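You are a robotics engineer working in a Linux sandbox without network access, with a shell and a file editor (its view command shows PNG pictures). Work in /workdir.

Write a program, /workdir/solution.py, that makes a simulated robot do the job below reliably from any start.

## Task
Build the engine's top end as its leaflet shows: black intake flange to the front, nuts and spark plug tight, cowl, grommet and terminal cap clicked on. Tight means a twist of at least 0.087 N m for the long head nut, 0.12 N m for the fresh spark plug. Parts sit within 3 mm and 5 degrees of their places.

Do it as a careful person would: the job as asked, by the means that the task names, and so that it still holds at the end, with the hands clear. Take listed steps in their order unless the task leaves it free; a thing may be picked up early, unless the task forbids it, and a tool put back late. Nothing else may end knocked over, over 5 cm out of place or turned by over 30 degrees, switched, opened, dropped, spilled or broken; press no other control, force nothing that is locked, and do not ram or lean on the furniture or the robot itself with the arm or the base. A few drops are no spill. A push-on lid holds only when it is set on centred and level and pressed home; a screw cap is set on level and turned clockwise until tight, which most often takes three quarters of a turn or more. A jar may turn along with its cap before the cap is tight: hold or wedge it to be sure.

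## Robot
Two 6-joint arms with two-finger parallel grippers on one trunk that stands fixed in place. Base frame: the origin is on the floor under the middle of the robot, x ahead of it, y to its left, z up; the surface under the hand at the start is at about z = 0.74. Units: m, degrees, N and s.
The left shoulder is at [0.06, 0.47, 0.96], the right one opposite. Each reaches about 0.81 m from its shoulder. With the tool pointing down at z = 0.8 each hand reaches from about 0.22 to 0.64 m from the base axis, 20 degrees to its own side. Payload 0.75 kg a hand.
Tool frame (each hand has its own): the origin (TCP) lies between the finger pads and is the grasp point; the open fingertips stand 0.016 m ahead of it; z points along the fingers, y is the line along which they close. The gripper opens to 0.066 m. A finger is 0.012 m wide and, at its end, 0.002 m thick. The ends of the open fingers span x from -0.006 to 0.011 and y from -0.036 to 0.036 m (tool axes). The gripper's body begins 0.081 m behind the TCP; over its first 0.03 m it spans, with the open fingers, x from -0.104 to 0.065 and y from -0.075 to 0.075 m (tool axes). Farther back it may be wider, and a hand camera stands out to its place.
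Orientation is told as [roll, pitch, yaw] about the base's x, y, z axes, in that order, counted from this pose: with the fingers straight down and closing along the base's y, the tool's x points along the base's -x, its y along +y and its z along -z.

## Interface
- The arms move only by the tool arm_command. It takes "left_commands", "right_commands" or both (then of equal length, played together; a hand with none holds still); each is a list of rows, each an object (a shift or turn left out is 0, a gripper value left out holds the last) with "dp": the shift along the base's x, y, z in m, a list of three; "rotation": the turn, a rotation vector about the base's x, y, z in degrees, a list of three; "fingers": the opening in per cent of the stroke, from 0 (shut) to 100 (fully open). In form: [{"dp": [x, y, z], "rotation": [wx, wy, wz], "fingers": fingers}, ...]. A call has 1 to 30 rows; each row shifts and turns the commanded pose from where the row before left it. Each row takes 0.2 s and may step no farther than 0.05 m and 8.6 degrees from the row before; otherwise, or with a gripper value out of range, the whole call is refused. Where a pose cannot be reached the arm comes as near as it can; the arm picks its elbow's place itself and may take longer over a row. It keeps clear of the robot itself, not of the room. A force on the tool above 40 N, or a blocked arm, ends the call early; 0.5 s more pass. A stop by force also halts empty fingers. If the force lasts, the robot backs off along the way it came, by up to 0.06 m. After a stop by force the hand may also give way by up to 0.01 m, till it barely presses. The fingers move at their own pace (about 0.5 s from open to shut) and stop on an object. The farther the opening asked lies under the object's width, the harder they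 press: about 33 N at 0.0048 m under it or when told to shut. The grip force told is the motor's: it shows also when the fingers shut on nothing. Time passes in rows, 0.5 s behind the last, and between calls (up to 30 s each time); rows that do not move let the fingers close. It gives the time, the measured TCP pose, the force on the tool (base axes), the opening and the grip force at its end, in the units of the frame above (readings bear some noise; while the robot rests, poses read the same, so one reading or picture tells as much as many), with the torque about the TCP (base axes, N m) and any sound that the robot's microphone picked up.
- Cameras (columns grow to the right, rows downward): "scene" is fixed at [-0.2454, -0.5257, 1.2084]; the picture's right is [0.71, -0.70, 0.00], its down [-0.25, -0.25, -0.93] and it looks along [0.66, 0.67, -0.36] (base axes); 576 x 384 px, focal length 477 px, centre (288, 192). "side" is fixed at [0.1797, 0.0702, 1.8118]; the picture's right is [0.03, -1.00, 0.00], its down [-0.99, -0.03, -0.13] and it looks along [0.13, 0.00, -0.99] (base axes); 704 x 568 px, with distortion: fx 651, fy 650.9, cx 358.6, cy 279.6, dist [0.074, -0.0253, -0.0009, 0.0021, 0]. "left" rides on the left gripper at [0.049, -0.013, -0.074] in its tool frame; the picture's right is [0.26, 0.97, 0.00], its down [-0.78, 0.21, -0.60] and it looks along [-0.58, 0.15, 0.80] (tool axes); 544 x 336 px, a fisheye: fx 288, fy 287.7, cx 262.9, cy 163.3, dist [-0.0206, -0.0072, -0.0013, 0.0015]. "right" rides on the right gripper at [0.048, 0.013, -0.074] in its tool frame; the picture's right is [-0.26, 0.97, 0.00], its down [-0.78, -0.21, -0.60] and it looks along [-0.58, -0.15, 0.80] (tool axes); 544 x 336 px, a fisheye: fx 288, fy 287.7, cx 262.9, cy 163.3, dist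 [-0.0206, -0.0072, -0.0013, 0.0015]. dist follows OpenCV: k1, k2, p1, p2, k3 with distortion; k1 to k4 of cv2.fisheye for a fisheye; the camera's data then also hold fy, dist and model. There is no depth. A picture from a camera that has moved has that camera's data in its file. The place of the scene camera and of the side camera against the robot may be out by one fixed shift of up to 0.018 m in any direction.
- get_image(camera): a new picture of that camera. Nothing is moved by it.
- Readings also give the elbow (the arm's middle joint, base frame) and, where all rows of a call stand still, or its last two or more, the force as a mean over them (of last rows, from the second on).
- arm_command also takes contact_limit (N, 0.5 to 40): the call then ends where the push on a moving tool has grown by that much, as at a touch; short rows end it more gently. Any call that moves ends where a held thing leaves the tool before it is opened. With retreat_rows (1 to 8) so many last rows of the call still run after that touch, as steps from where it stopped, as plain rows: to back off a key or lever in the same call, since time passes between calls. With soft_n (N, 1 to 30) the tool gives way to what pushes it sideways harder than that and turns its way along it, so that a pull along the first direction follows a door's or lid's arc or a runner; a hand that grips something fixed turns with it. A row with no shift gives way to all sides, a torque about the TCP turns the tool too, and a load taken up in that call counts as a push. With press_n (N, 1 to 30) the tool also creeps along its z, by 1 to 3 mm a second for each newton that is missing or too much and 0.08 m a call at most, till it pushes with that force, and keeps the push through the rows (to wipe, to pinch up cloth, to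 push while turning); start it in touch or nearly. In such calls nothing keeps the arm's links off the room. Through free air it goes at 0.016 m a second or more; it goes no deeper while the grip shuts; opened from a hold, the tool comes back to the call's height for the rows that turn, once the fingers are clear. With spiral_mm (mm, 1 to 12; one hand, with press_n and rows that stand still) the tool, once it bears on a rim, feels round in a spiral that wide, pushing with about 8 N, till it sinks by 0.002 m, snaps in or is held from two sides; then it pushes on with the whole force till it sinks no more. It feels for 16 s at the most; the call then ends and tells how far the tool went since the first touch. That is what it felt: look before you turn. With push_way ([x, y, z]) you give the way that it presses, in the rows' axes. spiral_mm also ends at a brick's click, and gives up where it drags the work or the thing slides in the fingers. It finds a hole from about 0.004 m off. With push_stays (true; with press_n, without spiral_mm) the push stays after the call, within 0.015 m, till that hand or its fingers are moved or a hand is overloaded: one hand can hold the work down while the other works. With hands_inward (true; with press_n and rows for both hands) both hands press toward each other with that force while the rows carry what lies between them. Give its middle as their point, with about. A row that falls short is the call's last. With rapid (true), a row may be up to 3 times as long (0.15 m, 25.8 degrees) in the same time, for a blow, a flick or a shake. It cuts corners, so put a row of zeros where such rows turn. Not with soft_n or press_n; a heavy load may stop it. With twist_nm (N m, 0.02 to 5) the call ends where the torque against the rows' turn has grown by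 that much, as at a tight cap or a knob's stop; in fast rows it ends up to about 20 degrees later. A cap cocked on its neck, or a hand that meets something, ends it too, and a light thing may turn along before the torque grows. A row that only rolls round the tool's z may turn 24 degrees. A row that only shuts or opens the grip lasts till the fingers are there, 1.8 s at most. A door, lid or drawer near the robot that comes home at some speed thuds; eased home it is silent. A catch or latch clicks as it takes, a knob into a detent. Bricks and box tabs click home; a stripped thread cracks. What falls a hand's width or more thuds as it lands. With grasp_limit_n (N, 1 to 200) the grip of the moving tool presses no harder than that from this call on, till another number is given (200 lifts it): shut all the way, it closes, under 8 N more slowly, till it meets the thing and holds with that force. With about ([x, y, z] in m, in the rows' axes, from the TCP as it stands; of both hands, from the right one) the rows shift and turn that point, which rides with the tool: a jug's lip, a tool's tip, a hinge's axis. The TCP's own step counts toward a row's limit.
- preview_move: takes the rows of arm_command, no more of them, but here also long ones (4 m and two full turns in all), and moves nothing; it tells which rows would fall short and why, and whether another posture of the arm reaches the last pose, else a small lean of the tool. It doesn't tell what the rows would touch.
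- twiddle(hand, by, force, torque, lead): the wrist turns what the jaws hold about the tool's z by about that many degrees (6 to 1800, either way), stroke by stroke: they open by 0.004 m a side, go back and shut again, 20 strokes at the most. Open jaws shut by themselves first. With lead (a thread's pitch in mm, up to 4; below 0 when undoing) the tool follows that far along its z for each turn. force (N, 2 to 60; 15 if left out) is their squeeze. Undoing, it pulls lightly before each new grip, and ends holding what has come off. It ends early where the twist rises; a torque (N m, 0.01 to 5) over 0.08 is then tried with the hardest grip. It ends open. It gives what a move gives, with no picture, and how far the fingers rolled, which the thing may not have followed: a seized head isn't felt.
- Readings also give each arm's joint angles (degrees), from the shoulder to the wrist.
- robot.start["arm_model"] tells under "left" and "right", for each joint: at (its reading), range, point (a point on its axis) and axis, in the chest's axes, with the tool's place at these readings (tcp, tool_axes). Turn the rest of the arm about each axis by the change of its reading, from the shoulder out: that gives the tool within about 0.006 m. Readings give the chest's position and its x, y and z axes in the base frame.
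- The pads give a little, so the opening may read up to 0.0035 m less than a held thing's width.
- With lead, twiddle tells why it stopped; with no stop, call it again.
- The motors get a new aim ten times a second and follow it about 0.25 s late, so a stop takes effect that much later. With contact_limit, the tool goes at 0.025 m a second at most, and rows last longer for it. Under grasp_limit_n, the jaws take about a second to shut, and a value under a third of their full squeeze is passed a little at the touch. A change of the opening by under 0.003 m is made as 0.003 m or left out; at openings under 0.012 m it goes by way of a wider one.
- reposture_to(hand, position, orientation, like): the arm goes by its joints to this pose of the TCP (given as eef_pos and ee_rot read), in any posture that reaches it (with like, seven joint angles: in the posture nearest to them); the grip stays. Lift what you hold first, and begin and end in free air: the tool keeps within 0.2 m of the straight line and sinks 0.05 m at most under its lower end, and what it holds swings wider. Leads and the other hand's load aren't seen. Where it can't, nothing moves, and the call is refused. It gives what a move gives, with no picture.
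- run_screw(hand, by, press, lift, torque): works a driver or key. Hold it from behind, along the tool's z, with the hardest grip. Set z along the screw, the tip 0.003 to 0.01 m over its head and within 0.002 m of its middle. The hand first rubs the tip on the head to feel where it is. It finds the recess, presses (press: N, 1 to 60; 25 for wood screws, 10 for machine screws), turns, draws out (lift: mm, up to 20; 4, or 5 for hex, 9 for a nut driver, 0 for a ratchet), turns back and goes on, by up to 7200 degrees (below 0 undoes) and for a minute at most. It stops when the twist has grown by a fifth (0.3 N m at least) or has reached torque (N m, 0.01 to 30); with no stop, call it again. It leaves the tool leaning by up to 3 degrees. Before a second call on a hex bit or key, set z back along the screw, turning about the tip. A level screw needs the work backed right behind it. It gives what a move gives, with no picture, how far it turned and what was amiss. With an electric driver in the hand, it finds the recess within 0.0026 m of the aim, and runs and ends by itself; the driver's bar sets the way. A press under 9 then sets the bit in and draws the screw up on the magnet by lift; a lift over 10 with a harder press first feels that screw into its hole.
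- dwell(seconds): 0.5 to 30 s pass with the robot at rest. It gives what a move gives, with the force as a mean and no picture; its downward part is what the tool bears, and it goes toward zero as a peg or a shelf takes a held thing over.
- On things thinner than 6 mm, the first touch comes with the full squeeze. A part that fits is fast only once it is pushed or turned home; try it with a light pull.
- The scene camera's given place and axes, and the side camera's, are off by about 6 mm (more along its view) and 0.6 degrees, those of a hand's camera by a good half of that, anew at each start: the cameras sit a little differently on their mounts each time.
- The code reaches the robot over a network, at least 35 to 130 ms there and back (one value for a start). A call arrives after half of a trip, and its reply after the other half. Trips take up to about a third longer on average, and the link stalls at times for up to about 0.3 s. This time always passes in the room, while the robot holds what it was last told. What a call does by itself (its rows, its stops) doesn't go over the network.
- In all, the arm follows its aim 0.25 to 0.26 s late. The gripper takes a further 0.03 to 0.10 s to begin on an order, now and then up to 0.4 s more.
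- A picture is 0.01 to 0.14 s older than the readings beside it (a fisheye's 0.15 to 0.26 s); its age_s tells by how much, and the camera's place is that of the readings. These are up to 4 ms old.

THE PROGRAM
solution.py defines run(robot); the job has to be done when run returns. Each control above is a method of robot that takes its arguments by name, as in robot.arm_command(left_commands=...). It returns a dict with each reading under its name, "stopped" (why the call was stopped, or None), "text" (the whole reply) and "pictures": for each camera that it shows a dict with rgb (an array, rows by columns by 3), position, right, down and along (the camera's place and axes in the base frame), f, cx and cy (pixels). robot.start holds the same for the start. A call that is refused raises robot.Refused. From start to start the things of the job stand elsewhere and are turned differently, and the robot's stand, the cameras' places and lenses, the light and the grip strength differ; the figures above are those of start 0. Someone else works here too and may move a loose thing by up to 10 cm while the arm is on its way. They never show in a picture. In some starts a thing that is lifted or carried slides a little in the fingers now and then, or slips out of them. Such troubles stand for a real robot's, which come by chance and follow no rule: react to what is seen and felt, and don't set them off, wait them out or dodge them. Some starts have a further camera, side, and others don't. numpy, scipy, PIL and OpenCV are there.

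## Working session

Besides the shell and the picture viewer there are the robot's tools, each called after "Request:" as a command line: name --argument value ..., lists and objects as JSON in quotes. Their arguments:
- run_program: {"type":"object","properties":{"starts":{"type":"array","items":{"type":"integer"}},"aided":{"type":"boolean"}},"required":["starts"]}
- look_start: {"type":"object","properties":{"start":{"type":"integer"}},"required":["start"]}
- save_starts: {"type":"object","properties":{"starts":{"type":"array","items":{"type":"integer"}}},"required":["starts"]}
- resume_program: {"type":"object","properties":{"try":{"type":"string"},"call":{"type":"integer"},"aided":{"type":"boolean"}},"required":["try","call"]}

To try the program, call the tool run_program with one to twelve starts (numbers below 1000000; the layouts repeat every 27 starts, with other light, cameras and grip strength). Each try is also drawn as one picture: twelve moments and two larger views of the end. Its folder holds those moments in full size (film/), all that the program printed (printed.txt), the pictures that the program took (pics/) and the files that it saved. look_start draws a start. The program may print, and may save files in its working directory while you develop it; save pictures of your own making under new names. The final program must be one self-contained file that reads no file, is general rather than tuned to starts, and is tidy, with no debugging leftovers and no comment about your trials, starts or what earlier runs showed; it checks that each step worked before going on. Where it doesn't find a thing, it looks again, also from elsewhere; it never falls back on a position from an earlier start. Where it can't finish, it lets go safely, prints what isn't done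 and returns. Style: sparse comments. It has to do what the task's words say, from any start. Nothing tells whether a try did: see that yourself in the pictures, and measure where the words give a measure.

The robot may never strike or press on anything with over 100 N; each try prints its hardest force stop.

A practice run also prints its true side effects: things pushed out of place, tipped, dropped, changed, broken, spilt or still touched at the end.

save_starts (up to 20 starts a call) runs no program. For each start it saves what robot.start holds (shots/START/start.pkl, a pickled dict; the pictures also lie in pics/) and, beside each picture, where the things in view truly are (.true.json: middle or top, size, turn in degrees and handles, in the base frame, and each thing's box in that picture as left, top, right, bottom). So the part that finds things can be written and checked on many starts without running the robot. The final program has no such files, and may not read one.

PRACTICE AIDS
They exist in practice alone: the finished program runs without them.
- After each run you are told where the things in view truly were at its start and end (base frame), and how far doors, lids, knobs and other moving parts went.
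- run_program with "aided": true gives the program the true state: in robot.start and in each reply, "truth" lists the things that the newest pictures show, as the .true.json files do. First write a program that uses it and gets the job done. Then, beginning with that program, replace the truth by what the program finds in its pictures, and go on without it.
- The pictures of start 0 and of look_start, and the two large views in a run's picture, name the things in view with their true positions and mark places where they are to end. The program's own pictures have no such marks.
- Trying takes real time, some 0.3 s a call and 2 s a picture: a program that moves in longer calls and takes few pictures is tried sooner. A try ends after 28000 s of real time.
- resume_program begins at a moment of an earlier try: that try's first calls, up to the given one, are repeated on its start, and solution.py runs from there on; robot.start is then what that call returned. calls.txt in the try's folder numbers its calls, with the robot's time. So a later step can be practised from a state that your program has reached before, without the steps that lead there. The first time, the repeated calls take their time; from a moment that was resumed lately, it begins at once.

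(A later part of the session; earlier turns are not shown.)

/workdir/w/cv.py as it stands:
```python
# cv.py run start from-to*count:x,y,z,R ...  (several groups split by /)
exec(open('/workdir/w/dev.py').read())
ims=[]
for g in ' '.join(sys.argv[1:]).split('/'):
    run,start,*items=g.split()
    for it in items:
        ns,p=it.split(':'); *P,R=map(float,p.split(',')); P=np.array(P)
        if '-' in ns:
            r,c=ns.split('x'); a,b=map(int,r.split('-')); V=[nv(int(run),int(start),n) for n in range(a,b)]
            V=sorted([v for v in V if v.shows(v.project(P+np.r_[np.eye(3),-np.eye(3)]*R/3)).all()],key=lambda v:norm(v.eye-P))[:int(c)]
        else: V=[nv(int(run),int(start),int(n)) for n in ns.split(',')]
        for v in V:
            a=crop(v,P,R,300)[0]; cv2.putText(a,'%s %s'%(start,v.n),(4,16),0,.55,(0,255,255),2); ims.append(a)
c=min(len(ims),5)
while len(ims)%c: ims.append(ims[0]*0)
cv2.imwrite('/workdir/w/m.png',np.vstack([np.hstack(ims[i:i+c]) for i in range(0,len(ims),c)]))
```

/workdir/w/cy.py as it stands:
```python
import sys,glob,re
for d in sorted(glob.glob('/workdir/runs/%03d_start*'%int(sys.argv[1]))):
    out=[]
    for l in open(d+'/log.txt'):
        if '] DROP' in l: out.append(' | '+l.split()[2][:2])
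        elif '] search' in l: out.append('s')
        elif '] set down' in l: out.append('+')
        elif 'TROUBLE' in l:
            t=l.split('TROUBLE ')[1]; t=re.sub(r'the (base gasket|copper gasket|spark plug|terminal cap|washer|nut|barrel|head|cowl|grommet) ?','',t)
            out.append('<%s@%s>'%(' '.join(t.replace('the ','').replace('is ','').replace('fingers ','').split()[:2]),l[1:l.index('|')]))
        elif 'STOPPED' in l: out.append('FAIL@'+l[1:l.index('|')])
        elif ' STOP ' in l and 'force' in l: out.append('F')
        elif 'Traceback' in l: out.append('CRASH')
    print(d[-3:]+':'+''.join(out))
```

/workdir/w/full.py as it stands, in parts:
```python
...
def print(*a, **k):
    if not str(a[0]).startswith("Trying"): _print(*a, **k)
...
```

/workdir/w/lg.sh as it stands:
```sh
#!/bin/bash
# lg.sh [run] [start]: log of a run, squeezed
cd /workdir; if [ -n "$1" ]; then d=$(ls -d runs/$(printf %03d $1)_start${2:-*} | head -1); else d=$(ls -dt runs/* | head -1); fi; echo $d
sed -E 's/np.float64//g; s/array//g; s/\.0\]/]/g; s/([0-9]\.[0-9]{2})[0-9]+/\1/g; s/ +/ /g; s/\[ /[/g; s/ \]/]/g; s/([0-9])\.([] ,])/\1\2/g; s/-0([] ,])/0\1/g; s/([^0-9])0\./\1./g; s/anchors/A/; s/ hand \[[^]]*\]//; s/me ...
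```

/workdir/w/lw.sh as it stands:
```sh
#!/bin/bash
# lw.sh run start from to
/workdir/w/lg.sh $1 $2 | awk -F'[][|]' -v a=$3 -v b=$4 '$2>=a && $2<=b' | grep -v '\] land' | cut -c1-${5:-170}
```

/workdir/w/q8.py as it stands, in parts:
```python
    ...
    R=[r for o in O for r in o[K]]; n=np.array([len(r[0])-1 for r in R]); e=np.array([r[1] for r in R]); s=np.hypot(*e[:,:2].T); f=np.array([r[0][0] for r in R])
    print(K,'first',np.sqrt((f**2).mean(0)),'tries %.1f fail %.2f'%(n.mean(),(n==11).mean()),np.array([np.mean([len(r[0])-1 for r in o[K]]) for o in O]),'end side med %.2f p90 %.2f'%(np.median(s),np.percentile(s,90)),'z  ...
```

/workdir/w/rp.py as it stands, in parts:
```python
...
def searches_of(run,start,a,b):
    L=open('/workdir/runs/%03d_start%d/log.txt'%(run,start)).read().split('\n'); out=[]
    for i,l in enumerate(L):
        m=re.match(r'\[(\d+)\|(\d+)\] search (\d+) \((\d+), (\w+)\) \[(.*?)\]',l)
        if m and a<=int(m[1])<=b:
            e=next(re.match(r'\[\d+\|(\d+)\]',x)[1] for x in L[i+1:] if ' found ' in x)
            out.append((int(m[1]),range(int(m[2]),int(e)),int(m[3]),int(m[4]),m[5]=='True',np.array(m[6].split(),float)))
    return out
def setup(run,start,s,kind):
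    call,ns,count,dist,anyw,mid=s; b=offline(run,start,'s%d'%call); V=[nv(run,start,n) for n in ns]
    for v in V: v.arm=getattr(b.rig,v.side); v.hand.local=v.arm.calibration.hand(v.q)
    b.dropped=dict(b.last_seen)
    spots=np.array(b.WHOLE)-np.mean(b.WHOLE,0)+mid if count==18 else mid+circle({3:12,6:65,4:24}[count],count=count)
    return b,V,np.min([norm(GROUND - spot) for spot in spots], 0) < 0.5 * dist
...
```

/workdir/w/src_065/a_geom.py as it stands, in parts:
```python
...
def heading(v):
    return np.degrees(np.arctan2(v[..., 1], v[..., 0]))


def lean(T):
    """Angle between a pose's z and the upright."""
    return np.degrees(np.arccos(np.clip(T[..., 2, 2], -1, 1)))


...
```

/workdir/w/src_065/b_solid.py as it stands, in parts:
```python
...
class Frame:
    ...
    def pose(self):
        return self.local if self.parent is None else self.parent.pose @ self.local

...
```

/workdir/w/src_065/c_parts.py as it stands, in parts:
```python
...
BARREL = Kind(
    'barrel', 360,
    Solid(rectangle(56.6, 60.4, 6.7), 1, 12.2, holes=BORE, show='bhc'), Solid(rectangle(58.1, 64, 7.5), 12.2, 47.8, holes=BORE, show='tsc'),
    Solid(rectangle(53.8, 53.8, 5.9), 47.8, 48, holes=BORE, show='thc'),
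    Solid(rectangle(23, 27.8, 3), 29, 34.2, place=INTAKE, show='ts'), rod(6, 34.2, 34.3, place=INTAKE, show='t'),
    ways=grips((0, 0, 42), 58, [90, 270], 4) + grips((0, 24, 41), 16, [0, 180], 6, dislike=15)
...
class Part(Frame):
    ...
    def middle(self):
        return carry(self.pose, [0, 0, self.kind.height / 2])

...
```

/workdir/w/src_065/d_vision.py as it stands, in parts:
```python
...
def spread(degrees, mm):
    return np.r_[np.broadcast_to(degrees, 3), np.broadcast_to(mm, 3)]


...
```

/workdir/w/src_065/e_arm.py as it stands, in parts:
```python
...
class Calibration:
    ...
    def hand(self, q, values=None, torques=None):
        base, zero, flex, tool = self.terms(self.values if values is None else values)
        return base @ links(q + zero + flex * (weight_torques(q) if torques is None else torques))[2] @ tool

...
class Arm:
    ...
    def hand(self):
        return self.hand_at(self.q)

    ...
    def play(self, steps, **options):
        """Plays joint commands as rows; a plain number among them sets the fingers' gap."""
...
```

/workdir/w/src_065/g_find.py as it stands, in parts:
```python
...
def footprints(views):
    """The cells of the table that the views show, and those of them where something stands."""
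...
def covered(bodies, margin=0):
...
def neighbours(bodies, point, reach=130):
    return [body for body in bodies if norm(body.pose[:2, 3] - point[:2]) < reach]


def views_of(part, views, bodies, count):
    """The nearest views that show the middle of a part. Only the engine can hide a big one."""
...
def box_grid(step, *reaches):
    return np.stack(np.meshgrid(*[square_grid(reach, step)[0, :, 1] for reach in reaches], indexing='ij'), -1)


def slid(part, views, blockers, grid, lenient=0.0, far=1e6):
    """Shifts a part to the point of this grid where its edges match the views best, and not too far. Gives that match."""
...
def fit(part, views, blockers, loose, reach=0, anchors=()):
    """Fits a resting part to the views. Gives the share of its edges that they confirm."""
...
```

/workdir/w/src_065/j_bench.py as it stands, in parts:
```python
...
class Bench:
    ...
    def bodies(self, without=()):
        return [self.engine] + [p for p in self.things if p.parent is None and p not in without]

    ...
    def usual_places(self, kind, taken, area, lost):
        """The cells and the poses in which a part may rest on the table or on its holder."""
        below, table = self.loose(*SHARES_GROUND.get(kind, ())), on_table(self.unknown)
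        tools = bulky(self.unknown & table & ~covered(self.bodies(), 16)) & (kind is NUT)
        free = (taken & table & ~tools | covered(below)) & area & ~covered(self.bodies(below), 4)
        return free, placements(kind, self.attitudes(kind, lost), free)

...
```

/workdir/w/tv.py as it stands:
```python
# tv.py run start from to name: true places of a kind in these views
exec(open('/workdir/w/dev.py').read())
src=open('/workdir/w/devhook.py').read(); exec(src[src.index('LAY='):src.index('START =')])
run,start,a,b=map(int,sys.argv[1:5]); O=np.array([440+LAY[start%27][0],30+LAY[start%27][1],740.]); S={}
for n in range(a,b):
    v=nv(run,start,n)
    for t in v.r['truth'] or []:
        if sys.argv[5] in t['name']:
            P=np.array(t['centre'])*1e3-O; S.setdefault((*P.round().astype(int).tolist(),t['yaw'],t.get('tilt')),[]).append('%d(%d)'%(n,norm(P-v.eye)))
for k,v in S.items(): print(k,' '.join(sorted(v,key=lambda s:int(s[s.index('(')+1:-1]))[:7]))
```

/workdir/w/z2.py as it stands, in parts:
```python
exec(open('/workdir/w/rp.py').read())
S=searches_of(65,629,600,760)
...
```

```bash
cd /workdir; cat > w/z3.py <<'E'
exec(open('/workdir/w/rp.py').read().replace(r"\((\d+), (\w+)\)",r"\((\d+)[.\d]*, (\w+)\)"))
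S=searches_of(65,634,610,850)
s=S[0]; kind=BARREL
b,V,area=setup(65,634,s,BARREL)
seen,taken=footprints(V)
b.unknown = np.where(seen & (area | b.unseen), taken, b.unknown) & ~covered([b.engine], 6)
free,poses=b.usual_places(BARREL,taken,area,True); poses=list(poses); bodies=b.bodies()
grid=box_grid(play(kind) / 11.01, play(kind), play(kind), 0)
parts=[Part(kind,T) for T in poses]
m1=[slid(Part(kind,p.pose),views_of(p,V,bodies,1),[],grid,.5) for p in parts]
m3=[slid(p,views_of(p,V,bodies,3),[],grid,.5) for p in parts]
r1=np.argsort(np.argsort(-np.array(m1))); hands=[v.hand.local for v in V]
for i in np.argsort(-np.array(m3))[:30]:
    p=parts[i]; a=p.middle.round(); t=time.time()
    sup=fit(p,views_of(p,V,bodies,4),neighbours(bodies,p.middle),spread([1.5,1.5,5],[3,3,.6]))
    for v,h in zip(V,hands): v.hand.local=h
    sup2=fit(p,views_of(p,V,bodies,4),neighbours(bodies,p.middle),spread([6,6,5],[3,3,2]),reach=3)
    for v,h in zip(V,hands): v.hand.local=h
    print(r1[i],'%.3f'%m3[i],a,'%.2f %.2f'%(sup,sup2),p.middle.round(),round(lean(p.pose)),round(heading(p.pose[:,2])),p.pose[2,:3].round(1),'%.1f'%(time.time()-t))
E
python w/z3.py 2>&1 | tail -40 | cut -c1-200;  w/lw.sh 65 633 1030 1366 170 | grep -v "^.*\] \(found\|search\)" | head -50
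```

```text
1 0.399 [ 62. 100.  34.] 0.28 0.27 [ 62. 101.  33.] 90 -125 [ 1.   0.1 -0. ] 0.1
0 0.388 [62. 92. 32.] 0.28 0.32 [65. 91. 31.] 91 -124 [ 0.2 -1.  -0. ] 0.1
2 0.383 [58. 96. 32.] 0.30 0.31 [57. 96. 31.] 89 -125 [-0. -1.  0.] 0.1
7 0.370 [59. 95. 29.] 0.28 0.29 [59. 95. 30.] 90 -125 [-1.  0.  0.] 0.1
8 0.366 [55. 97. 32.] 0.30 0.30 [53. 98. 32.] 89 -127 [-0.  1.  0.] 0.1
9 0.365 [62. 92. 34.] 0.28 0.26 [65. 91. 33.] 91 -125 [ 1.   0.1 -0. ] 0.1
14 0.359 [66. 90. 32.] 0.26 0.27 [67. 89. 30.] 91 -124 [-0.1  1.  -0. ] 0.1
6 0.357 [55. 92. 32.] 0.31 0.56 [55. 92. 32.] 90 -116 [ 0. -1. -0.] 0.1
4 0.352 [55. 92. 29.] 0.26 0.51 [55. 93. 26.] 90 -116 [-1.  0. -0.] 0.1
11 0.351 [55. 92. 34.] 0.31 0.53 [51. 94. 35.] 90 -116 [ 1.  0. -0.] 0.1
3 0.350 [58. 99. 32.] 0.30 0.33 [ 57. 101.  33.] 90 -130 [ 0. -1.  0.] 0.1
5 0.349 [60. 97. 34.] 0.27 0.27 [62. 97. 33.] 91 -132 [ 1.  0. -0.] 0.1
13 0.348 [61. 92. 29.] 0.29 0.29 [61. 93. 32.] 91 -124 [-1.   0.1 -0. ] 0.1
23 0.343 [58. 90. 32.] 0.33 0.53 [57. 91. 32.] 90 -116 [ 0.  1. -0.] 0.1
17 0.339 [60. 97. 32.] 0.28 0.30 [60. 97. 31.] 91 -133 [ 0.  1. -0.] 0.1
10 0.337 [59. 99. 29.] 0.26 0.28 [58. 99. 27.] 91 -132 [-1.  -0.1 -0. ] 0.1
88 0.335 [33. 71. 34.] 0.33 0.38 [33. 70. 37.] 95 63 [ 1.   0.1 -0.1] 0.1
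21 0.323 [69. 91. 32.] 0.26 0.25 [70. 90. 31.] 90 -130 [ 0.2 -1.  -0. ] 0.1
30 0.320 [70. 92. 32.] 0.28 0.27 [70. 93. 32.] 90 -136 [ 0.2 -1.  -0. ] 0.1
49 0.318 [35. 76. 32.] 0.33 0.34 [34. 76. 34.] 92 64 [-0.  1. -0.] 0.1
25 0.317 [62. 90. 32.] 0.22 0.27 [61. 90. 31.] 91 -128 [ 0.1  1.  -0. ] 0.1
40 0.315 [33. 70. 34.] 0.35 0.39 [34. 70. 37.] 94 64 [ 1.   0.  -0.1] 0.1
32 0.314 [60. 91. 34.] 0.25 0.24 [60. 91. 35.] 90 -130 [ 1. -0. -0.] 0.1
20 0.314 [44. 92. 34.] 0.64 0.69 [44. 91. 34.] 88 -116 [ 1. -0.  0.] 0.1
43 0.313 [38. 73. 34.] 0.29 0.29 [38. 73. 34.] 91 71 [ 1. -0. -0.] 0.1
121 0.311 [38. 72. 34.] 0.28 0.32 [38. 71. 33.] 92 75 [ 1. -0. -0.] 0.1
66 0.308 [31. 72. 32.] 0.28 0.38 [31. 71. 33.] 94 63 [-0.1  1.  -0.1] 0.1
42 0.307 [38. 74. 32.] 0.29 0.33 [38. 74. 32.] 92 64 [-0. -1. -0.] 0.1
100 0.306 [34. 72. 34.] 0.29 0.33 [35. 71. 36.] 89 -109 [ 1. -0.  0.] 0.1
69 0.306 [32. 70. 32.] 0.23 0.31 [32. 70. 34.] 93 61 [ 0.  -1.  -0.1] 0.1
[1031|159] plan cowl right cost 205 direct inf pick 144 way 385 w 64.8 end 0 tilt 138 stage [-30 -230 34] lean 72
[1040|161] examine cowl right [((.84), ([-.21, 1.91, 2.84]), 164)] TRUE[-72 -281 26] err[-.2 0 -.9] yaw -2 tilt 163
[1040|161] plan cowl right cost 1211 direct inf pick 1005 way 390 w 64.8 end 0 tilt 168 stage [39 -224 43] lean 180
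[1040|161] plan nut right cost 10020 direct inf pick 9743 way 85 w 10 end 1 tilt 90 stage [-107 25 5] lean 90
[1049|163] examine nut nothing TRUE[-91 -269 5] err[1.5 -1 .3] yaw 2 tilt 90
[1053|164] examine nut nothing TRUE[-91 -269 5] err[1.5 -1 .3] yaw 2 tilt 90
[1053|164] TROUBLE the nut is no longer where it was 
[1053|164] === deliver 13 cowl t=1470 real 1606
[1053|164] plan cowl right cost 1218 direct inf pick 1005 way 390 w 64.8 end 0 tilt 168 stage [39 -224 43] lean 180
[1062|166] examine cowl right [((.92), ([.03, .04, -.01]), 164)] TRUE[-72 -281 26] err[-.1 -.1 -.8] yaw -2 tilt 163
[1062|166] plan cowl right cost 1464 direct inf pick 1408 way 382 w 64.8 end 0 tilt 120 stage [-57 -238 34] lean 72
[1066|167] last look .87/178 [0 0 0 .4 .2 -.1] TRUE[-72 -281 26] err[-.4 -.1 -.7] yaw -2 tilt 163
[1078|167] gap 2.9 for 64.8 force 32.8 miss [1.4 1.4 .8]
[1082|167] TROUBLE the fingers missed the cowl 
[1082|167] === deliver 13 cowl t=1518 real 1658
[1082|167] plan cowl right cost 1612 direct inf pick 1399 way 390 w 64.8 end 0 tilt 168 stage [39 -224 43] lean 180
[1091|169] examine cowl nothing TRUE[-82 -311 22] err[9.6 29.9 3.3] yaw 4 tilt 180
[1095|170] examine cowl right [((.55), ([-13.69, -11.83, 6.78]), 91)] TRUE[-82 -311 22] err[-4.1 18.1 10.1] yaw -46 tilt 180
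[1095|170] plan cowl right cost 32 direct 32 pick 28 way 24 w 37.6 end 0 tilt 42 
[1099|171] last look .15/99 [0 0 0 .4 0 .1] TRUE[-82 -311 22] err[-4 18 9] yaw -33 tilt 180
[1099|171] TROUBLE the cowl seems to have moved 
[1099|171] === deliver 13 cowl t=1551 real 1691
[1099|171] plan cowl right cost 41 direct 41 pick 37 way 277 w 37.6 end 0 tilt 54 
[1109|173] examine cowl right [((.53), ([3.59, -14.39, -8.74]), 177)] TRUE[-82 -311 22] err[-.4 3.6 .2] yaw 90 tilt 180
[1109|173] plan cowl right cost 201 direct inf pick 137 way 385 w 64.8 end 0 tilt 138 stage [-62 -238 34] lean 72
[1113|174] last look .48/174 [0 0 0 0 -.2 -.2] TRUE[-82 -311 22] err[-.5 3.7 .7] yaw 90 tilt 180
[1125|174] gap 66.0 for 64.8 force .8 miss [3.3 2.6 17]
[1129|174] TROUBLE the right arm was stopped on its way 
[1146|178] === deliver 13 cowl t=1613 real 1765
[1284|210] plan cowl right cost 330 direct inf pick 144 way 387 w 64.8 end 0 tilt 150 stage [-30 -230 34] lean 72
[1293|212] examine cowl right [((.88), ([.19, .27, .24]), 179)] TRUE[-80 -310 22] err[-.2 -.7 -.6] tilt 180
[1293|212] plan cowl right cost 339 direct inf pick 153 way 387 w 64.8 end 0 tilt 150 stage [-30 -230 34] lean 72
[1293|212] plan nut right cost 413 direct inf pick 352 way 79 w 10 end 1 tilt 54 stage [39 -164 0] lean 0
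[1302|214] examine nut right [((.9), ([.17, -.43, -.03]), 91)] TRUE[-91 -269 5] err[-.2 -.7 0] yaw -24 tilt 90
[1302|214] plan nut right cost 551 direct inf pick 266 way 56 w 10 end 1 tilt 84 stage [-130 23 5] lean 90
[1306|215] last look .80/142 [0 0 0 -.2 -.3 0] TRUE[-91 -269 5] err[0 -.5 .5] yaw -23 tilt 90
[1318|215] gap .0 for 10 force 25.7 miss [.2 .7 -.3]
[1322|215] TROUBLE the fingers missed the nut 
[1322|215] === deliver 13 cowl t=1861 real 2007
[1322|215] plan cowl right cost 339 direct inf pick 153 way 387 w 64.8 end 0 tilt 150 stage [-30 -230 34] lean 72
[1331|217] examine cowl right [((.85), ([-.06, -1.26, 0]), 179)] unseen
[1331|217] plan cowl right cost 346 direct inf pick 139 way 388 w 64.8 end 0 tilt 156 stage [70 -156 43] lean 180
[1331|217] plan nut right cost 213 direct inf pick 153 way 79 w 10 end 1 tilt 54 stage [39 -164 0] lean 0
[1340|219] examine nut right [((.8), ([-2.71, -5.05, -.73]), 92)] unseen
[1340|219] examine nut nothing unseen
[1344|220] examine nut right [((.8), ([-2.71, -4.98, -.51]), 92)] unseen
[1344|220] plan nut right cost 4142 direct inf pick 3830 way 82 w 10 end 1 tilt 72 stage [-103 76 5] lean 90
[1344|220] TROUBLE no arm can take the nut 
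[1344|220] === deliver 13 cowl t=1906 real 2085
[1344|220] plan cowl right cost 346 direct inf pick 178 way 387 w 64.8 end 0 tilt 150 stage [-30 -238 34] lean 72
```

```bash
cd /workdir; grep -l "washer cannot" runs/063_*/printed.txt runs/06[24]_*/log.txt; python w/cy.py 64 | cut -c1-260; python w/cv.py 65 623 207-258x10:-103,-235,6,35
```

```text
runs/063_start1002/printed.txt
runs/064_start611/log.txt
runs/064_start613/log.txt
611: | wasssss+ | wasssssssssssFAIL@709++ | wa+ | wa+ | wa<slipped from@1022>+ | wa+<seems to@1157> | wa<slipped from@1213><slipped from@1259>+<slipped from@1345>F+ | wa+ | wa+ | wa+ | wa+ | wa+
612: | wa+ | wa+ | wa+ | wa<slipped from@522>+ | wa+ | wa<slipped from@751>+ | wa+ | wa+ | wa+ | wa+ | wa+ | wa+ | wa<slipped from@1406>+ | wa+ | wa+ | wa+ | wa
613: | wa+ | wa+ | wassssssssssssssFAIL@684 | was<slipped from@791>+<seems to@877> | wa+ | wa+<seems to@1053> | wa+ | wa+<seems to@1246> | wa+<seems to@1346> | wa+ | wa+ | wa+ | wa+ | wa<slipped from@1780>sssss<missed@1968>
614:<seems to@201> | wa+<seems to@306> | wa+ | wa+<seems to@506> | wa+<seems to@614> | wa+<seems to@715> | wa+ | wa+<seems to@914> | wa+ | wa+ | wa+<seems to@1208> | wa+ | wa+ | wa+<seems to@1514> | wa+ | wa+<seems to@1712> | wa+<seems to@1816>
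615: | wa+ | wa<slipped from@352>+ | wa+ | wa+ | wa+ | wa+ | wa+ | wa+ | wa+ | wa+ | wa+ | wa+ | wa+ | wa<slipped from@1473> | wa+
616:+ | nu+ | nu | nu | nu | nu+<no longer@536>+ | nu<no longer@641>+ | nu | nu+ | nu+ | nu+<no longer@963>+ | nu++ | nu+ | nu | nu++<no longer@1362> | nu+ | nu++ | nu++ | nu+ | nu+ | nu+ | nu++ | nuF+ | nu | nu | nu++ | nu | nu
617: | nusss | nu | nu | nussss<no longer@618>sssssssssFAIL@758 | nu | nu | nu | nu+F<right arm@1028>+F<right arm@1124>+F<right arm@1214>+F<right arm@1299>+FAIL@1367 | nu | nusssF<right arm@1588>+F<right arm@1676>+F<right arm@1767>+F<right arm@1853>+F<right ar
618: | nu | nu | nu | nu | nu | nu | nu | nu+<missed@730><missed@788><no longer@817>+ | nu | nu<missed@992><no longer@1001><lab slipped@1046>+ | nu | nu | nu | nu | nusss<no longer@1489> | nussss<no longer@1694><no longer@1703>sssssssssFAIL@1838 | nu | nu | nu
619: | sp | te+ | sp+ | te<no longer@439><no longer@465>s<no longer@508>sssssssssssssFAIL@774 | te<no arm@832><no arm@841><no arm@850><no arm@859><no arm@868><no arm@877><no arm@886><no arm@895><no arm@904>FAIL@904
620: | sp | te | grssssssssssssssFAIL@590 | te++<no longer@723> | gr | te+<no longer@880> | gr | tess | gr | te+<no longer@1165> | gr | te | gr | te+
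621: | ba | co<slipped from@277> | gr | basssss<missed@567><missed@596><missed@627><slipped from@652>+ | co<slipped from@775>++ | gr | ba<missed@986><missed@1014><slipped from@1039> | co+<no longer@1170>+ | gr | bassssssssssssssFAIL@1584
622: | ba | he | co | ba | he | co | ba | he | co | ba | he | co | ba+<no longer@799> | hesssssssssssssFAIL@1113 | ba | he | ba | hessss<no longer@1407><no longer@1434><no longer@1458><no longer@1487>sssssssssFAIL@1632<no longer@1641>sss<no longer@1763>
```

View /workdir/w/m.png

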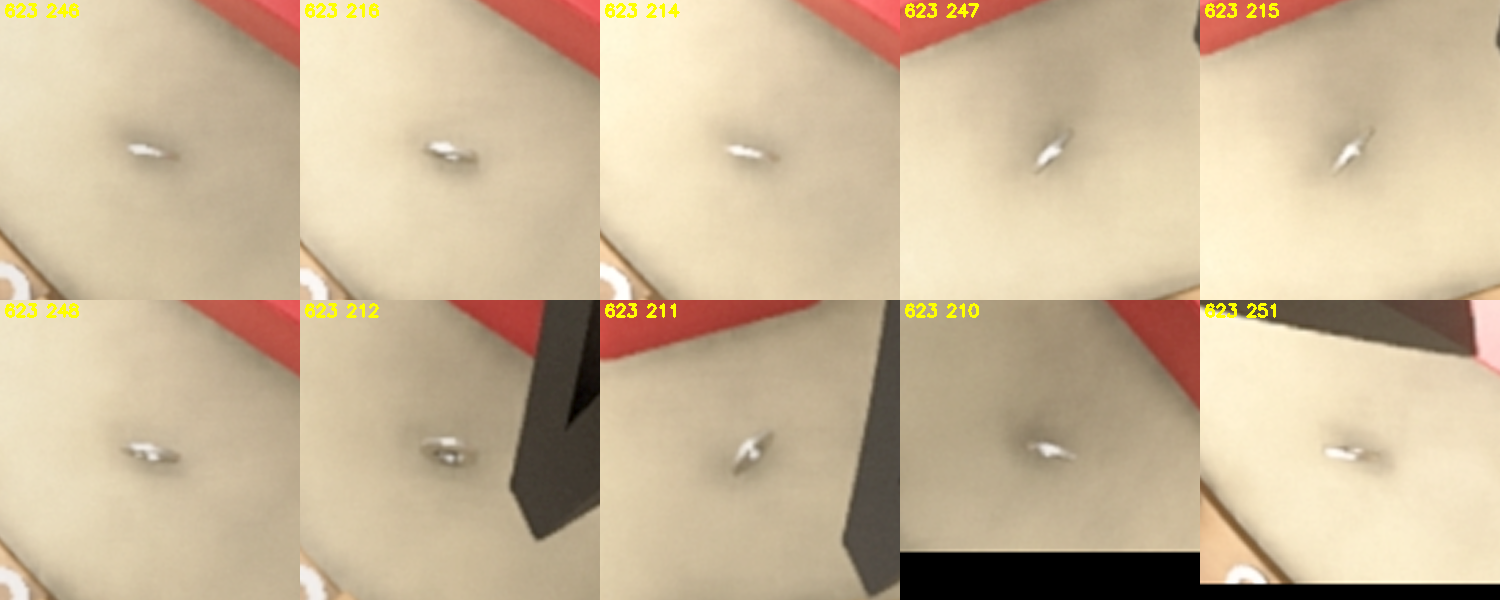

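```bash
cd /workdir; ls runs/063_start1002 | head; cat runs/063_start1002/printed.txt; python w/tv.py 64 611 60 125 washer | cut -c1-80; python w/tv.py 64 613 70 125 washer | cut -c1-80; cat w/at.py | head -30; cat w/src/d_vision.py | sed -n 1,200p
```

```text
calls.txt
film
film.png
pics
printed.txt
solution.py
Trying again: the washer slipped from the fingers.
Trying again: the washer is not on its seat.
Stopped: the washer cannot be found.
Not done: washer, nut, nut, nut, nut, spark plug, cowl, grommet, terminal cap.
(-155, -159, 16, -90.0, 0) 87(132) 86(136) 85(154) 98(154) 60(161) 97(163) 90(17
(-156, -190, 7, -101.0, 0) 87(126) 86(139) 85(140) 60(170) 61(184) 75(225) 80(22
(-155, -247, 16, -90.0, 0) 85(109) 87(111) 90(124) 86(139) 89(149) 96(155) 97(15
(-146, -189, 8, -81.0, 14) 87(125) 86(139) 85(141) 60(162) 61(176) 75(222) 80(22
(-155, -189, 7, -102.0, 0) 90(155) 89(183) 88(218)
(-154, -290, 16, -157.0, 0) 90(120) 89(141) 88(142)
(-156, -191, 7, -100.0, 0) 97(164) 98(165) 96(173) 95(197) 122(223) 123(225) 100
(-151, -187, 8, 161.0, 168) 97(164) 98(164) 96(174) 95(198) 122(221) 100(223) 12
(-155, -159, 16, -90.0, 0) 81(152) 75(153) 74(163) 73(179) 72(211) 99(218) 100(2
(-159, -191, 7, -90.0, 0) 74(163) 75(163) 81(163) 73(173) 72(197) 103(224) 102(2
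(-156, -160, 17, 67.0, 0) 75(152) 81(153) 74(162) 73(177) 72(209) 100(217) 99(21
(-155, -291, 16, -90.0, 0) 72(153) 73(159) 74(169) 75(198) 81(206) 77(212) 102(2
# at.py run start x y z (base, mm) from to [n] [R]: crops of the program's pictures round a point
import sys,glob,json,cv2,numpy as np
run,start=int(sys.argv[1]),sys.argv[2]; P=np.array(sys.argv[3:6],float)/1e3; a,b=int(sys.argv[6]),int(sys.argv[7]); n=int(sys.argv[8]) if sys.argv[8:] else 8; R=float(sys.argv[9]) if sys.argv[9:] else 45
out=[]
for f in glob.glob('/workdir/runs/%03d_start%s/pics/*.json'%(run,start)):
    k=int(f.split('/')[-1].split('_')[0]); c=json.load(open(f))
    if not a<=k<=b or 'position' not in c: continue
    d=P-c['position']; x,y,z=[d@c[w] for w in('right','down','along')]; th=np.arctan2(np.hypot(x,y),z); s=288*th/np.hypot(x,y); u,v=c['cx']+s*x,c['cy']+s*y
    if 30<u<514 and 20<v<250: out.append((np.linalg.norm(d),k,f,u,v))
ims=[]
for d,k,f,u,v in sorted(sorted(out)[:n],key=lambda o:o[1]):
    im=cv2.imread(f[:-4]+'png'); s=160/(R*.288/d); A=np.array([[-s,0,160+s*u],[0,-s,160+s*v]]); t=cv2.warpAffine(im,A,(320,320),flags=cv2.INTER_CUBIC); t=((t/255.)**.75*255).astype(np.uint8)
    cv2.putText(t,f.split('/')[-1][:-5],(4,16),0,.55,(0,255,255),2); ims.append(t)
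while len(ims)%4: ims.append(ims[0]*0)
cv2.imwrite('/workdir/w/m.png',np.vstack([np.hstack(ims[i:i+4]) for i in range(0,len(ims),4)]))


# ---------------------------------------------------------------- pictures

def sample(image, uv):
    uv = uv.astype(np.float32)
    return cv2.remap(image, uv[..., 0], uv[..., 1], cv2.INTER_CUBIC, borderMode=cv2.BORDER_REPLICATE)


class View:
    """A hand camera's picture, with the frames of the hand and the camera when it was taken."""
    BINS, PAD = 8, 70

    def __init__(self, picture, hand, mount, gap):
        self.rgb = np.ascontiguousarray(picture['rgb'])
        self.focal = np.array([picture['f'], picture.get('fy', picture['f'])])
        self.centre = np.array([picture['cx'], picture['cy']])
        self.bend = np.r_[np.asarray(picture['dist'])[3::-1], 1.0]
        self.size = np.array(self.rgb.shape[1::-1])
        self.hand, self.gap = Frame(hand), gap
        self.camera = Frame(mount, parent=self.hand)
        self.tone = cv2.GaussianBlur(np.sqrt(self.rgb.astype(np.float32) + 8) * 16, (0, 0), 0.6)
        self.clear = self.clear_of_fingers()

    @property
    def eye(self):
        return self.camera.pose[:3, 3]

    def project(self, points):
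        X = carry(inverse(self.camera.pose), points)
        r = norm(X[..., :2]) + 1e-9
        angle = np.arctan2(r, X[..., 2])
        return X[..., :2] * (angle * np.polyval(self.bend, np.minimum(angle, 1.4) ** 2) / r)[..., None] * self.focal + self.centre

    def ray(self, uv):
        x = (np.asarray(uv, float) - self.centre) / self.focal
        angle = r = norm(x)[..., None] + 1e-9
        for _ in range(5):
            angle = r / np.polyval(self.bend, angle ** 2)
        return np.concatenate([x / r * np.sin(angle), np.cos(angle)], -1) @ self.camera.pose[:3, :3].T

    def on_level(self, uv, z):
        way = self.ray(uv)
        return self.eye + way * (z - self.eye[2]) / np.minimum(way[..., 2:], -1e-3)

    @cached_property
    def tints(self):
        """Brightness, redness and blueness of each pixel as logarithms, counted from those of the table."""
        rgb = np.log(cv2.GaussianBlur(self.rgb.astype(np.float32), (0, 0), 0.8) + 6)
        v, u = np.nonzero(self.clear[::6, ::6])
        x, y, _ = self.on_level(6 * np.c_[u, v], 0).T
        table = (np.abs(x + 30) < 180) & (np.abs(y - 30) < 330)
        r, g, b = np.moveaxis(rgb - np.median(rgb[6 * v, 6 * u][table | (table.sum() < 80)], 0), -1, 0)
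        return np.stack([g, r - g, b - g], -1)

    @cached_property
    def bare(self):
        """Where the picture shows the bare table: wide, smooth patches of its colour."""
        tone = cv2.GaussianBlur(self.tone, (0, 0), 0.9)
        slope = norm(np.concatenate([cv2.Sobel(tone, -1, 1, 0), cv2.Sobel(tone, -1, 0, 1)], -1)) / 8
        light, red, blue = np.moveaxis(self.tints, -1, 0)
        smooth = self.clear & (slope < max(2.2, 3 * np.median(slope[self.clear])))
        smooth &= (np.abs(red) < 0.2) & (np.abs(blue) < 0.25) & (light > -0.9)
        smooth = cv2.morphologyEx(smooth.astype(np.uint8), cv2.MORPH_OPEN, np.ones((5, 5), np.uint8))
        labels = cv2.connectedComponents(smooth, connectivity=4)[1]
        area = np.bincount(labels.ravel())
        table = (area > 1500) & (np.abs(np.bincount(labels.ravel(), (blue - red).ravel())) < 0.12 * area)
        return cv2.dilate(table[labels] * smooth, np.ones((3, 3), np.uint8)) > 0

    def clear_of_fingers(self):
        mask = np.zeros(self.size[::-1], np.uint8)
        for solid in finger_solids(self.gap):
            a, b = solid.corners[:, None], solid.corners[None]
            points = np.concatenate([(a + t * (b - a)).reshape(-1, 3) for t in (0, 0.25, 0.5)])
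            uv = self.project(carry(self.hand.pose, points))
            cv2.fillConvexPoly(mask, cv2.convexHull(np.round(uv).astype(np.int32)), 1)
        mask = cv2.dilate(mask, np.ones((5, 5), np.uint8))
        v, u = np.indices(mask.shape)
        mask[norm((np.stack([u, v], -1) - self.centre) / self.focal) > LENS_RIM] = 1
        mask[:3] = mask[-3:] = mask[:, :3] = mask[:, -3:] = 1
        return mask == 0

    def at(self, image, uv):
        i = np.clip(np.round(uv).astype(int), 0, self.size - 1)
        return image[i[..., 1], i[..., 0]]

    def shows(self, uv):
        return self.at(self.clear, uv)

    def outline(self, body, blockers=()):
        """The body's edge points that this camera should see, as rows of point and tangent in the body's frame."""
        T = body.pose
        edges = body.shape.edges[body.shape.facing(carry(inverse(T), self.eye))]
        edges = edges[self.shows(self.project(carry(T, edges[:, :3])))]
        for other in [body] + [b for b in blockers if b is not body]:
            back = inverse(other.pose)
            edges = edges[~other.shape.hides(carry(back @ T, edges[:, :3]), carry(back, self.eye))]
        return edges[:, :6]

    def across(self, T, edges):
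        """World points, their pixels, the edges' normals in the picture and the pixel shift along these per mm."""
        P, tangent = carry(T, edges[:, :3]), edges[:, 3:6] @ T[:3, :3].T
        side = unit(np.cross(P - self.eye, tangent))
        uv, ahead, aside = self.project(np.stack([P, P + 0.1 * tangent, P + 0.1 * side]))
        normal = unit(ahead - uv)[:, ::-1] * [1, -1]
        return P, uv, normal, side * ((aside - uv) * normal).sum(1)[:, None] / 0.1

    def find_edges(self, uv, normal, reach):
        """Distance along each normal to the likeliest edge, and how much that edge counts."""
        steps = np.arange(-reach - 1, reach + 1.01, 0.5)
        line = uv[:, None] + steps[:, None] * normal[:, None]
        tangent = (normal[:, ::-1] * [1, -1])[:, None]
        a, b, c = (sample(self.tone, line + k * tangent) for k in (-1, 0, 1))
        mean = (a + b + c) / 3
        G = norm(mean[:, 2:] - mean[:, :-2])
        straight = G[:, 1:-1] > 0.9 * norm(c - a)[:, 2:-2]
        peak = (G[:, 1:-1] >= G[:, 2:]) & (G[:, 1:-1] >= G[:, :-2]) & straight
        merit = peak * np.sqrt(G[:, 1:-1]) * np.exp(-0.5 * (steps[2:-2] / (0.8 * reach)) ** 2)
        rows, i = np.arange(len(uv)), merit.argmax(1) + 1
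        before, top, after = G[rows, i - 1], G[rows, i], G[rows, i + 1]
        distance = steps[i + 1] + np.clip(0.25 * (before - after) / (before - 2 * top + after - 1e-9), -0.5, 0.5)
        return distance, (merit.max(1) > 0) * np.clip((top - 3) / 10, 0, 1)

    @cached_property
    def maps(self):
        """For each edge direction, how near every pixel is to such an edge, in per cent."""
        gx, gy = cv2.Sobel(self.tone, -1, 1, 0) / 8, cv2.Sobel(self.tone, -1, 0, 1) / 8
        xx, yy, xy = (gx * gx).sum(2), (gy * gy).sum(2), (gx * gy).sum(2)
        strength, angle = np.sqrt(xx + yy), 0.5 * np.arctan2(2 * xy, xx - yy)
        v, u = np.indices(strength.shape)
        here, step = np.stack([u, v], -1), np.stack([np.cos(angle), np.sin(angle)], -1)
        ridge = (strength >= sample(strength, here + step)) & (strength >= sample(strength, here - step))
        edge = ridge * np.clip((strength - 2.5) / 7, 0, 1) * self.clear
        maps = []
        for k in range(self.BINS):
            match = edge * np.clip(3 * np.cos(2 * angle - 2 * np.pi * k / self.BINS) - 1.6, 0, 1)
            near = cv2.GaussianBlur(cv2.dilate(match.astype(np.float32), np.ones((2, 2), np.uint8), anchor=(0, 0)), (0, 0), 0.9)
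            maps.append(np.pad(100 * np.where(self.clear, near, 0.15), self.PAD, constant_values=15))
        return np.array(maps).astype(np.uint8)

    def matches(self, T, edges, shifts):
        """How well an outline matches the picture at each of these shifts, in pixels."""
        _, uv, normal, _ = self.across(T, edges[::len(edges) // 160 + 1])
        k = np.round(np.arctan2(normal[:, 1], normal[:, 0]) / np.pi * self.BINS).astype(int) % self.BINS
        u, v = (np.clip(np.floor(uv).astype(int), 0, self.size - 1) + self.PAD).T
        du, dv = np.moveaxis(np.clip(np.round(shifts).astype(int), -self.PAD, self.PAD), -1, 0)
        _, rows, columns = self.maps.shape
        return self.maps.ravel()[((k * rows + v) * columns + u) + (dv * columns + du)[..., None]].mean(-1) / 100


def square_grid(reach, step=1.0):
    steps = step * np.arange(-int(reach / step), int(reach / step) + 1)
    return np.stack(np.meshgrid(steps, steps, indexing='ij'), -1)


def refine(pairs, free, blockers=(), reaches=(4, 3, 2, 1.5, 1.5)):
    """Moves the free frames till, for each pair of a view and a body, the body's edges lie on the picture's.

    free maps a frame to (expected pose, spread of its six nudges). Gives the share of each body's edge
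    points that each view confirms, with their number, and the information that the pictures hold.
    """
    frames = list(free)
    bodies = list(dict.fromkeys([body for _, body in pairs] + list(blockers)))
    support = {}
    for step, reach in enumerate(reaches):
        if step % 2 == 0:
            outlines = {(view, body): view.outline(body, bodies) for view, body in pairs}
        H, g = np.zeros((6 * len(frames),) * 2), np.zeros(6 * len(frames))
        for (view, body), edges in outlines.items():
            support[view, body] = 0.0, len(edges)
            if len(edges) < 4:
                continue
            P, uv, normal, slope = view.across(body.pose, edges)
            distance, trust = view.find_edges(uv, normal, reach)
            J = np.zeros((len(P), len(g)))
            for i, frame in enumerate(frames):
                sign = (frame in body.chain()) - (frame in view.camera.chain())
                if sign:
                    axes = frame.parent.pose[:3, :3] if frame.parent else np.eye(3)
                    J[:, 6 * i:6 * i + 6] = sign * np.c_[np.radians(np.cross(P - frame.pose[:3, 3], slope)) @ axes, slope @ axes]
            weight = trust / (1 + (distance / (0.3 * reach)) ** 2) / (0.4 * reach) ** 2
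            H += J.T @ (J * weight[:, None])
            g += J.T @ (weight * distance)
            support[view, body] = np.mean((trust > 0.15) & (np.abs(distance) < 0.8)), len(edges)
        if frames:
            prior = np.concatenate([np.asarray(free[f][1], float) ** -2 for f in frames])
            drift = np.concatenate([offset(f.local, free[f][0]) for f in frames])
            d = np.linalg.solve(H + np.diag(prior), g - prior * drift)
            for i, frame in enumerate(frames):
                frame.local = nudged(frame.local, d[6 * i:6 * i + 6])
    return support, H


def spread(degrees, mm):
    return np.r_[np.broadcast_to(degrees, 3), np.broadcast_to(mm, 3)]


def share(support):
    shares, counts = np.reshape(list(support.values()), (-1, 2)).T
    return shares @ counts / max(counts.sum(), 40)
```

View /workdir/runs/063_start1002/film.png

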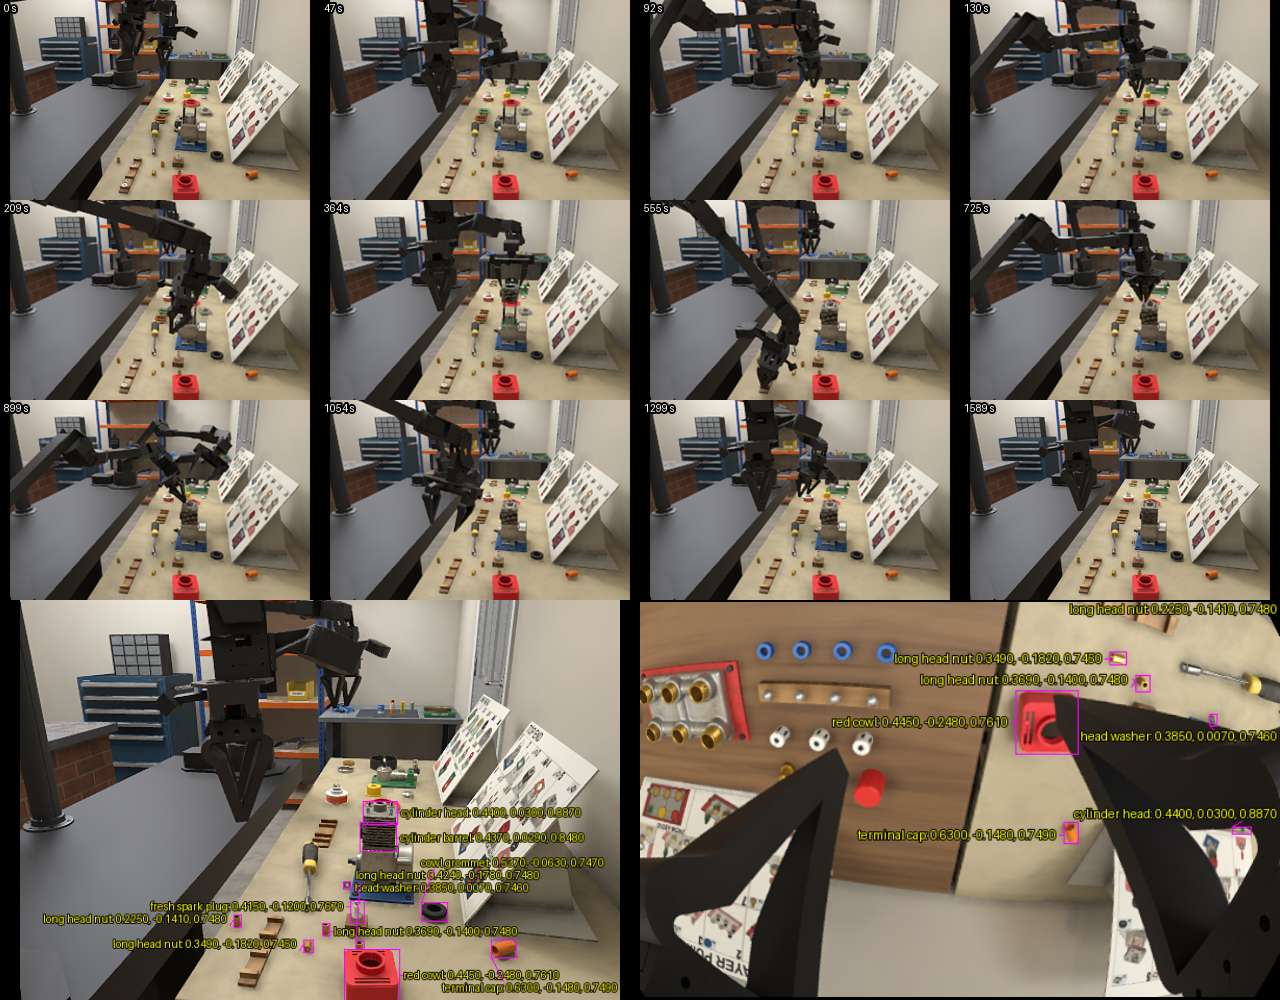

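```bash
cd /workdir; python w/at.py 63 1002 385 7 746 600 2000 16 45; grep -n "def raw\|def built\|def anchor\|def nv\|def offline" -A7 w/dev.py | head -70
```

```text
61:def nv(run,start,i):
62-    d='/workdir/runs/%03d_start%d/v%04d'%(run,start,i); r=pickle.load(open(d+'.pkl','rb')); p=dict(r['pic']); p['rgb']=cv2.imread(d+'.png')[:,:,::-1]
63-    v=View(p,r['hand'],r['mount'],r['gap']); v.r=r; v.q=r['q']; v.side=r['side']; v.n=i; return v
64-def crop(v,P,R,size=450,gamma=.75):
65-    c=v.project(np.array(P,float)); s=size/2/(R*288/norm(np.array(P)-v.eye))
66-    A=np.array([[-s,0,size/2+s*c[0]],[0,-s,size/2+s*c[1]]]); a=cv2.warpAffine(np.ascontiguousarray(v.rgb[:,:,::-1]),A,(size,size),flags=cv2.INTER_CUBIC)
67-    return ((a/255.)**gamma*255).astype(np.uint8),A
68-def over(v,P,R,bodies,size=450,gamma=.75):
--
87:def offline(run,start,tag):
88-    global START,ORIGIN,log,DEV
89-    src=open('/workdir/w/devhook.py').read(); DEV={}; START=start; log=lambda *a:print(*a)
90-    exec(src[src.index('LAY='):src.index('START =')],globals()); ORIGIN=np.array([440+LAY[start%27][0],30+LAY[start%27][1],740.])
91-    exec(src[src.index('NAMED = '):src.index('def shot(')],globals())
92-    f=Fake(); S=pickle.load(open('/workdir/runs/%03d_start%d/%s.state'%(run,start,tag),'rb'))
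93-    for side,c in zip(('left','right'),S['arms']): f.put(side,c['command'])
94-    globals()['shot']=lambda *a,**k:None
--
105:def raw(run,start,call,gap=66.,like=None):
106-    """a view of a final-build try, with the hand roughly where the readings put it"""
107-    import json
108-    src=open('/workdir/w/devhook.py').read(); exec(src[src.index('LAY='):src.index('START =')],globals()); O=np.array([440+LAY[start%27][0],30+LAY[start%27][1],740.])
109-    d='/workdir/runs/%03d_start%s/'%(run,start); calls=[int(l.split()[0]) for l in open(d+'calls.txt') if 'get_image' in l]
110-    pics=sorted(glob.glob(d+'pics/*.png'),key=lambda f:int(f.split('/')[-1].split('_')[0])); f=dict(zip(calls,pics[len(pics)-len(calls):]))[call]
111-    p=json.load(open(f[:-3]+'json')); p['rgb']=cv2.imread(f)[:,:,::-1]; side=f.split('_')[-1][:-4]
112-    mount=[v for v in (nv(62,600,3),nv(62,600,20)) if v.side==side][0].r['mount']
--
114:def built(n):
115-    out=[Frame(np.eye(4),CRANKCASE)]
116-    for s in seats()[:n]: p=Part(s.kind,s.pose); p.mounted=True; out.append(p)
117-    return out
118:def anchor(v,stack):
119-    for reach in (60,30,12): s=fit_view(v,stack,reach=reach,turns=np.arange(-9,10,3) if reach>20 else (0,))[0]
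120-    return s
```

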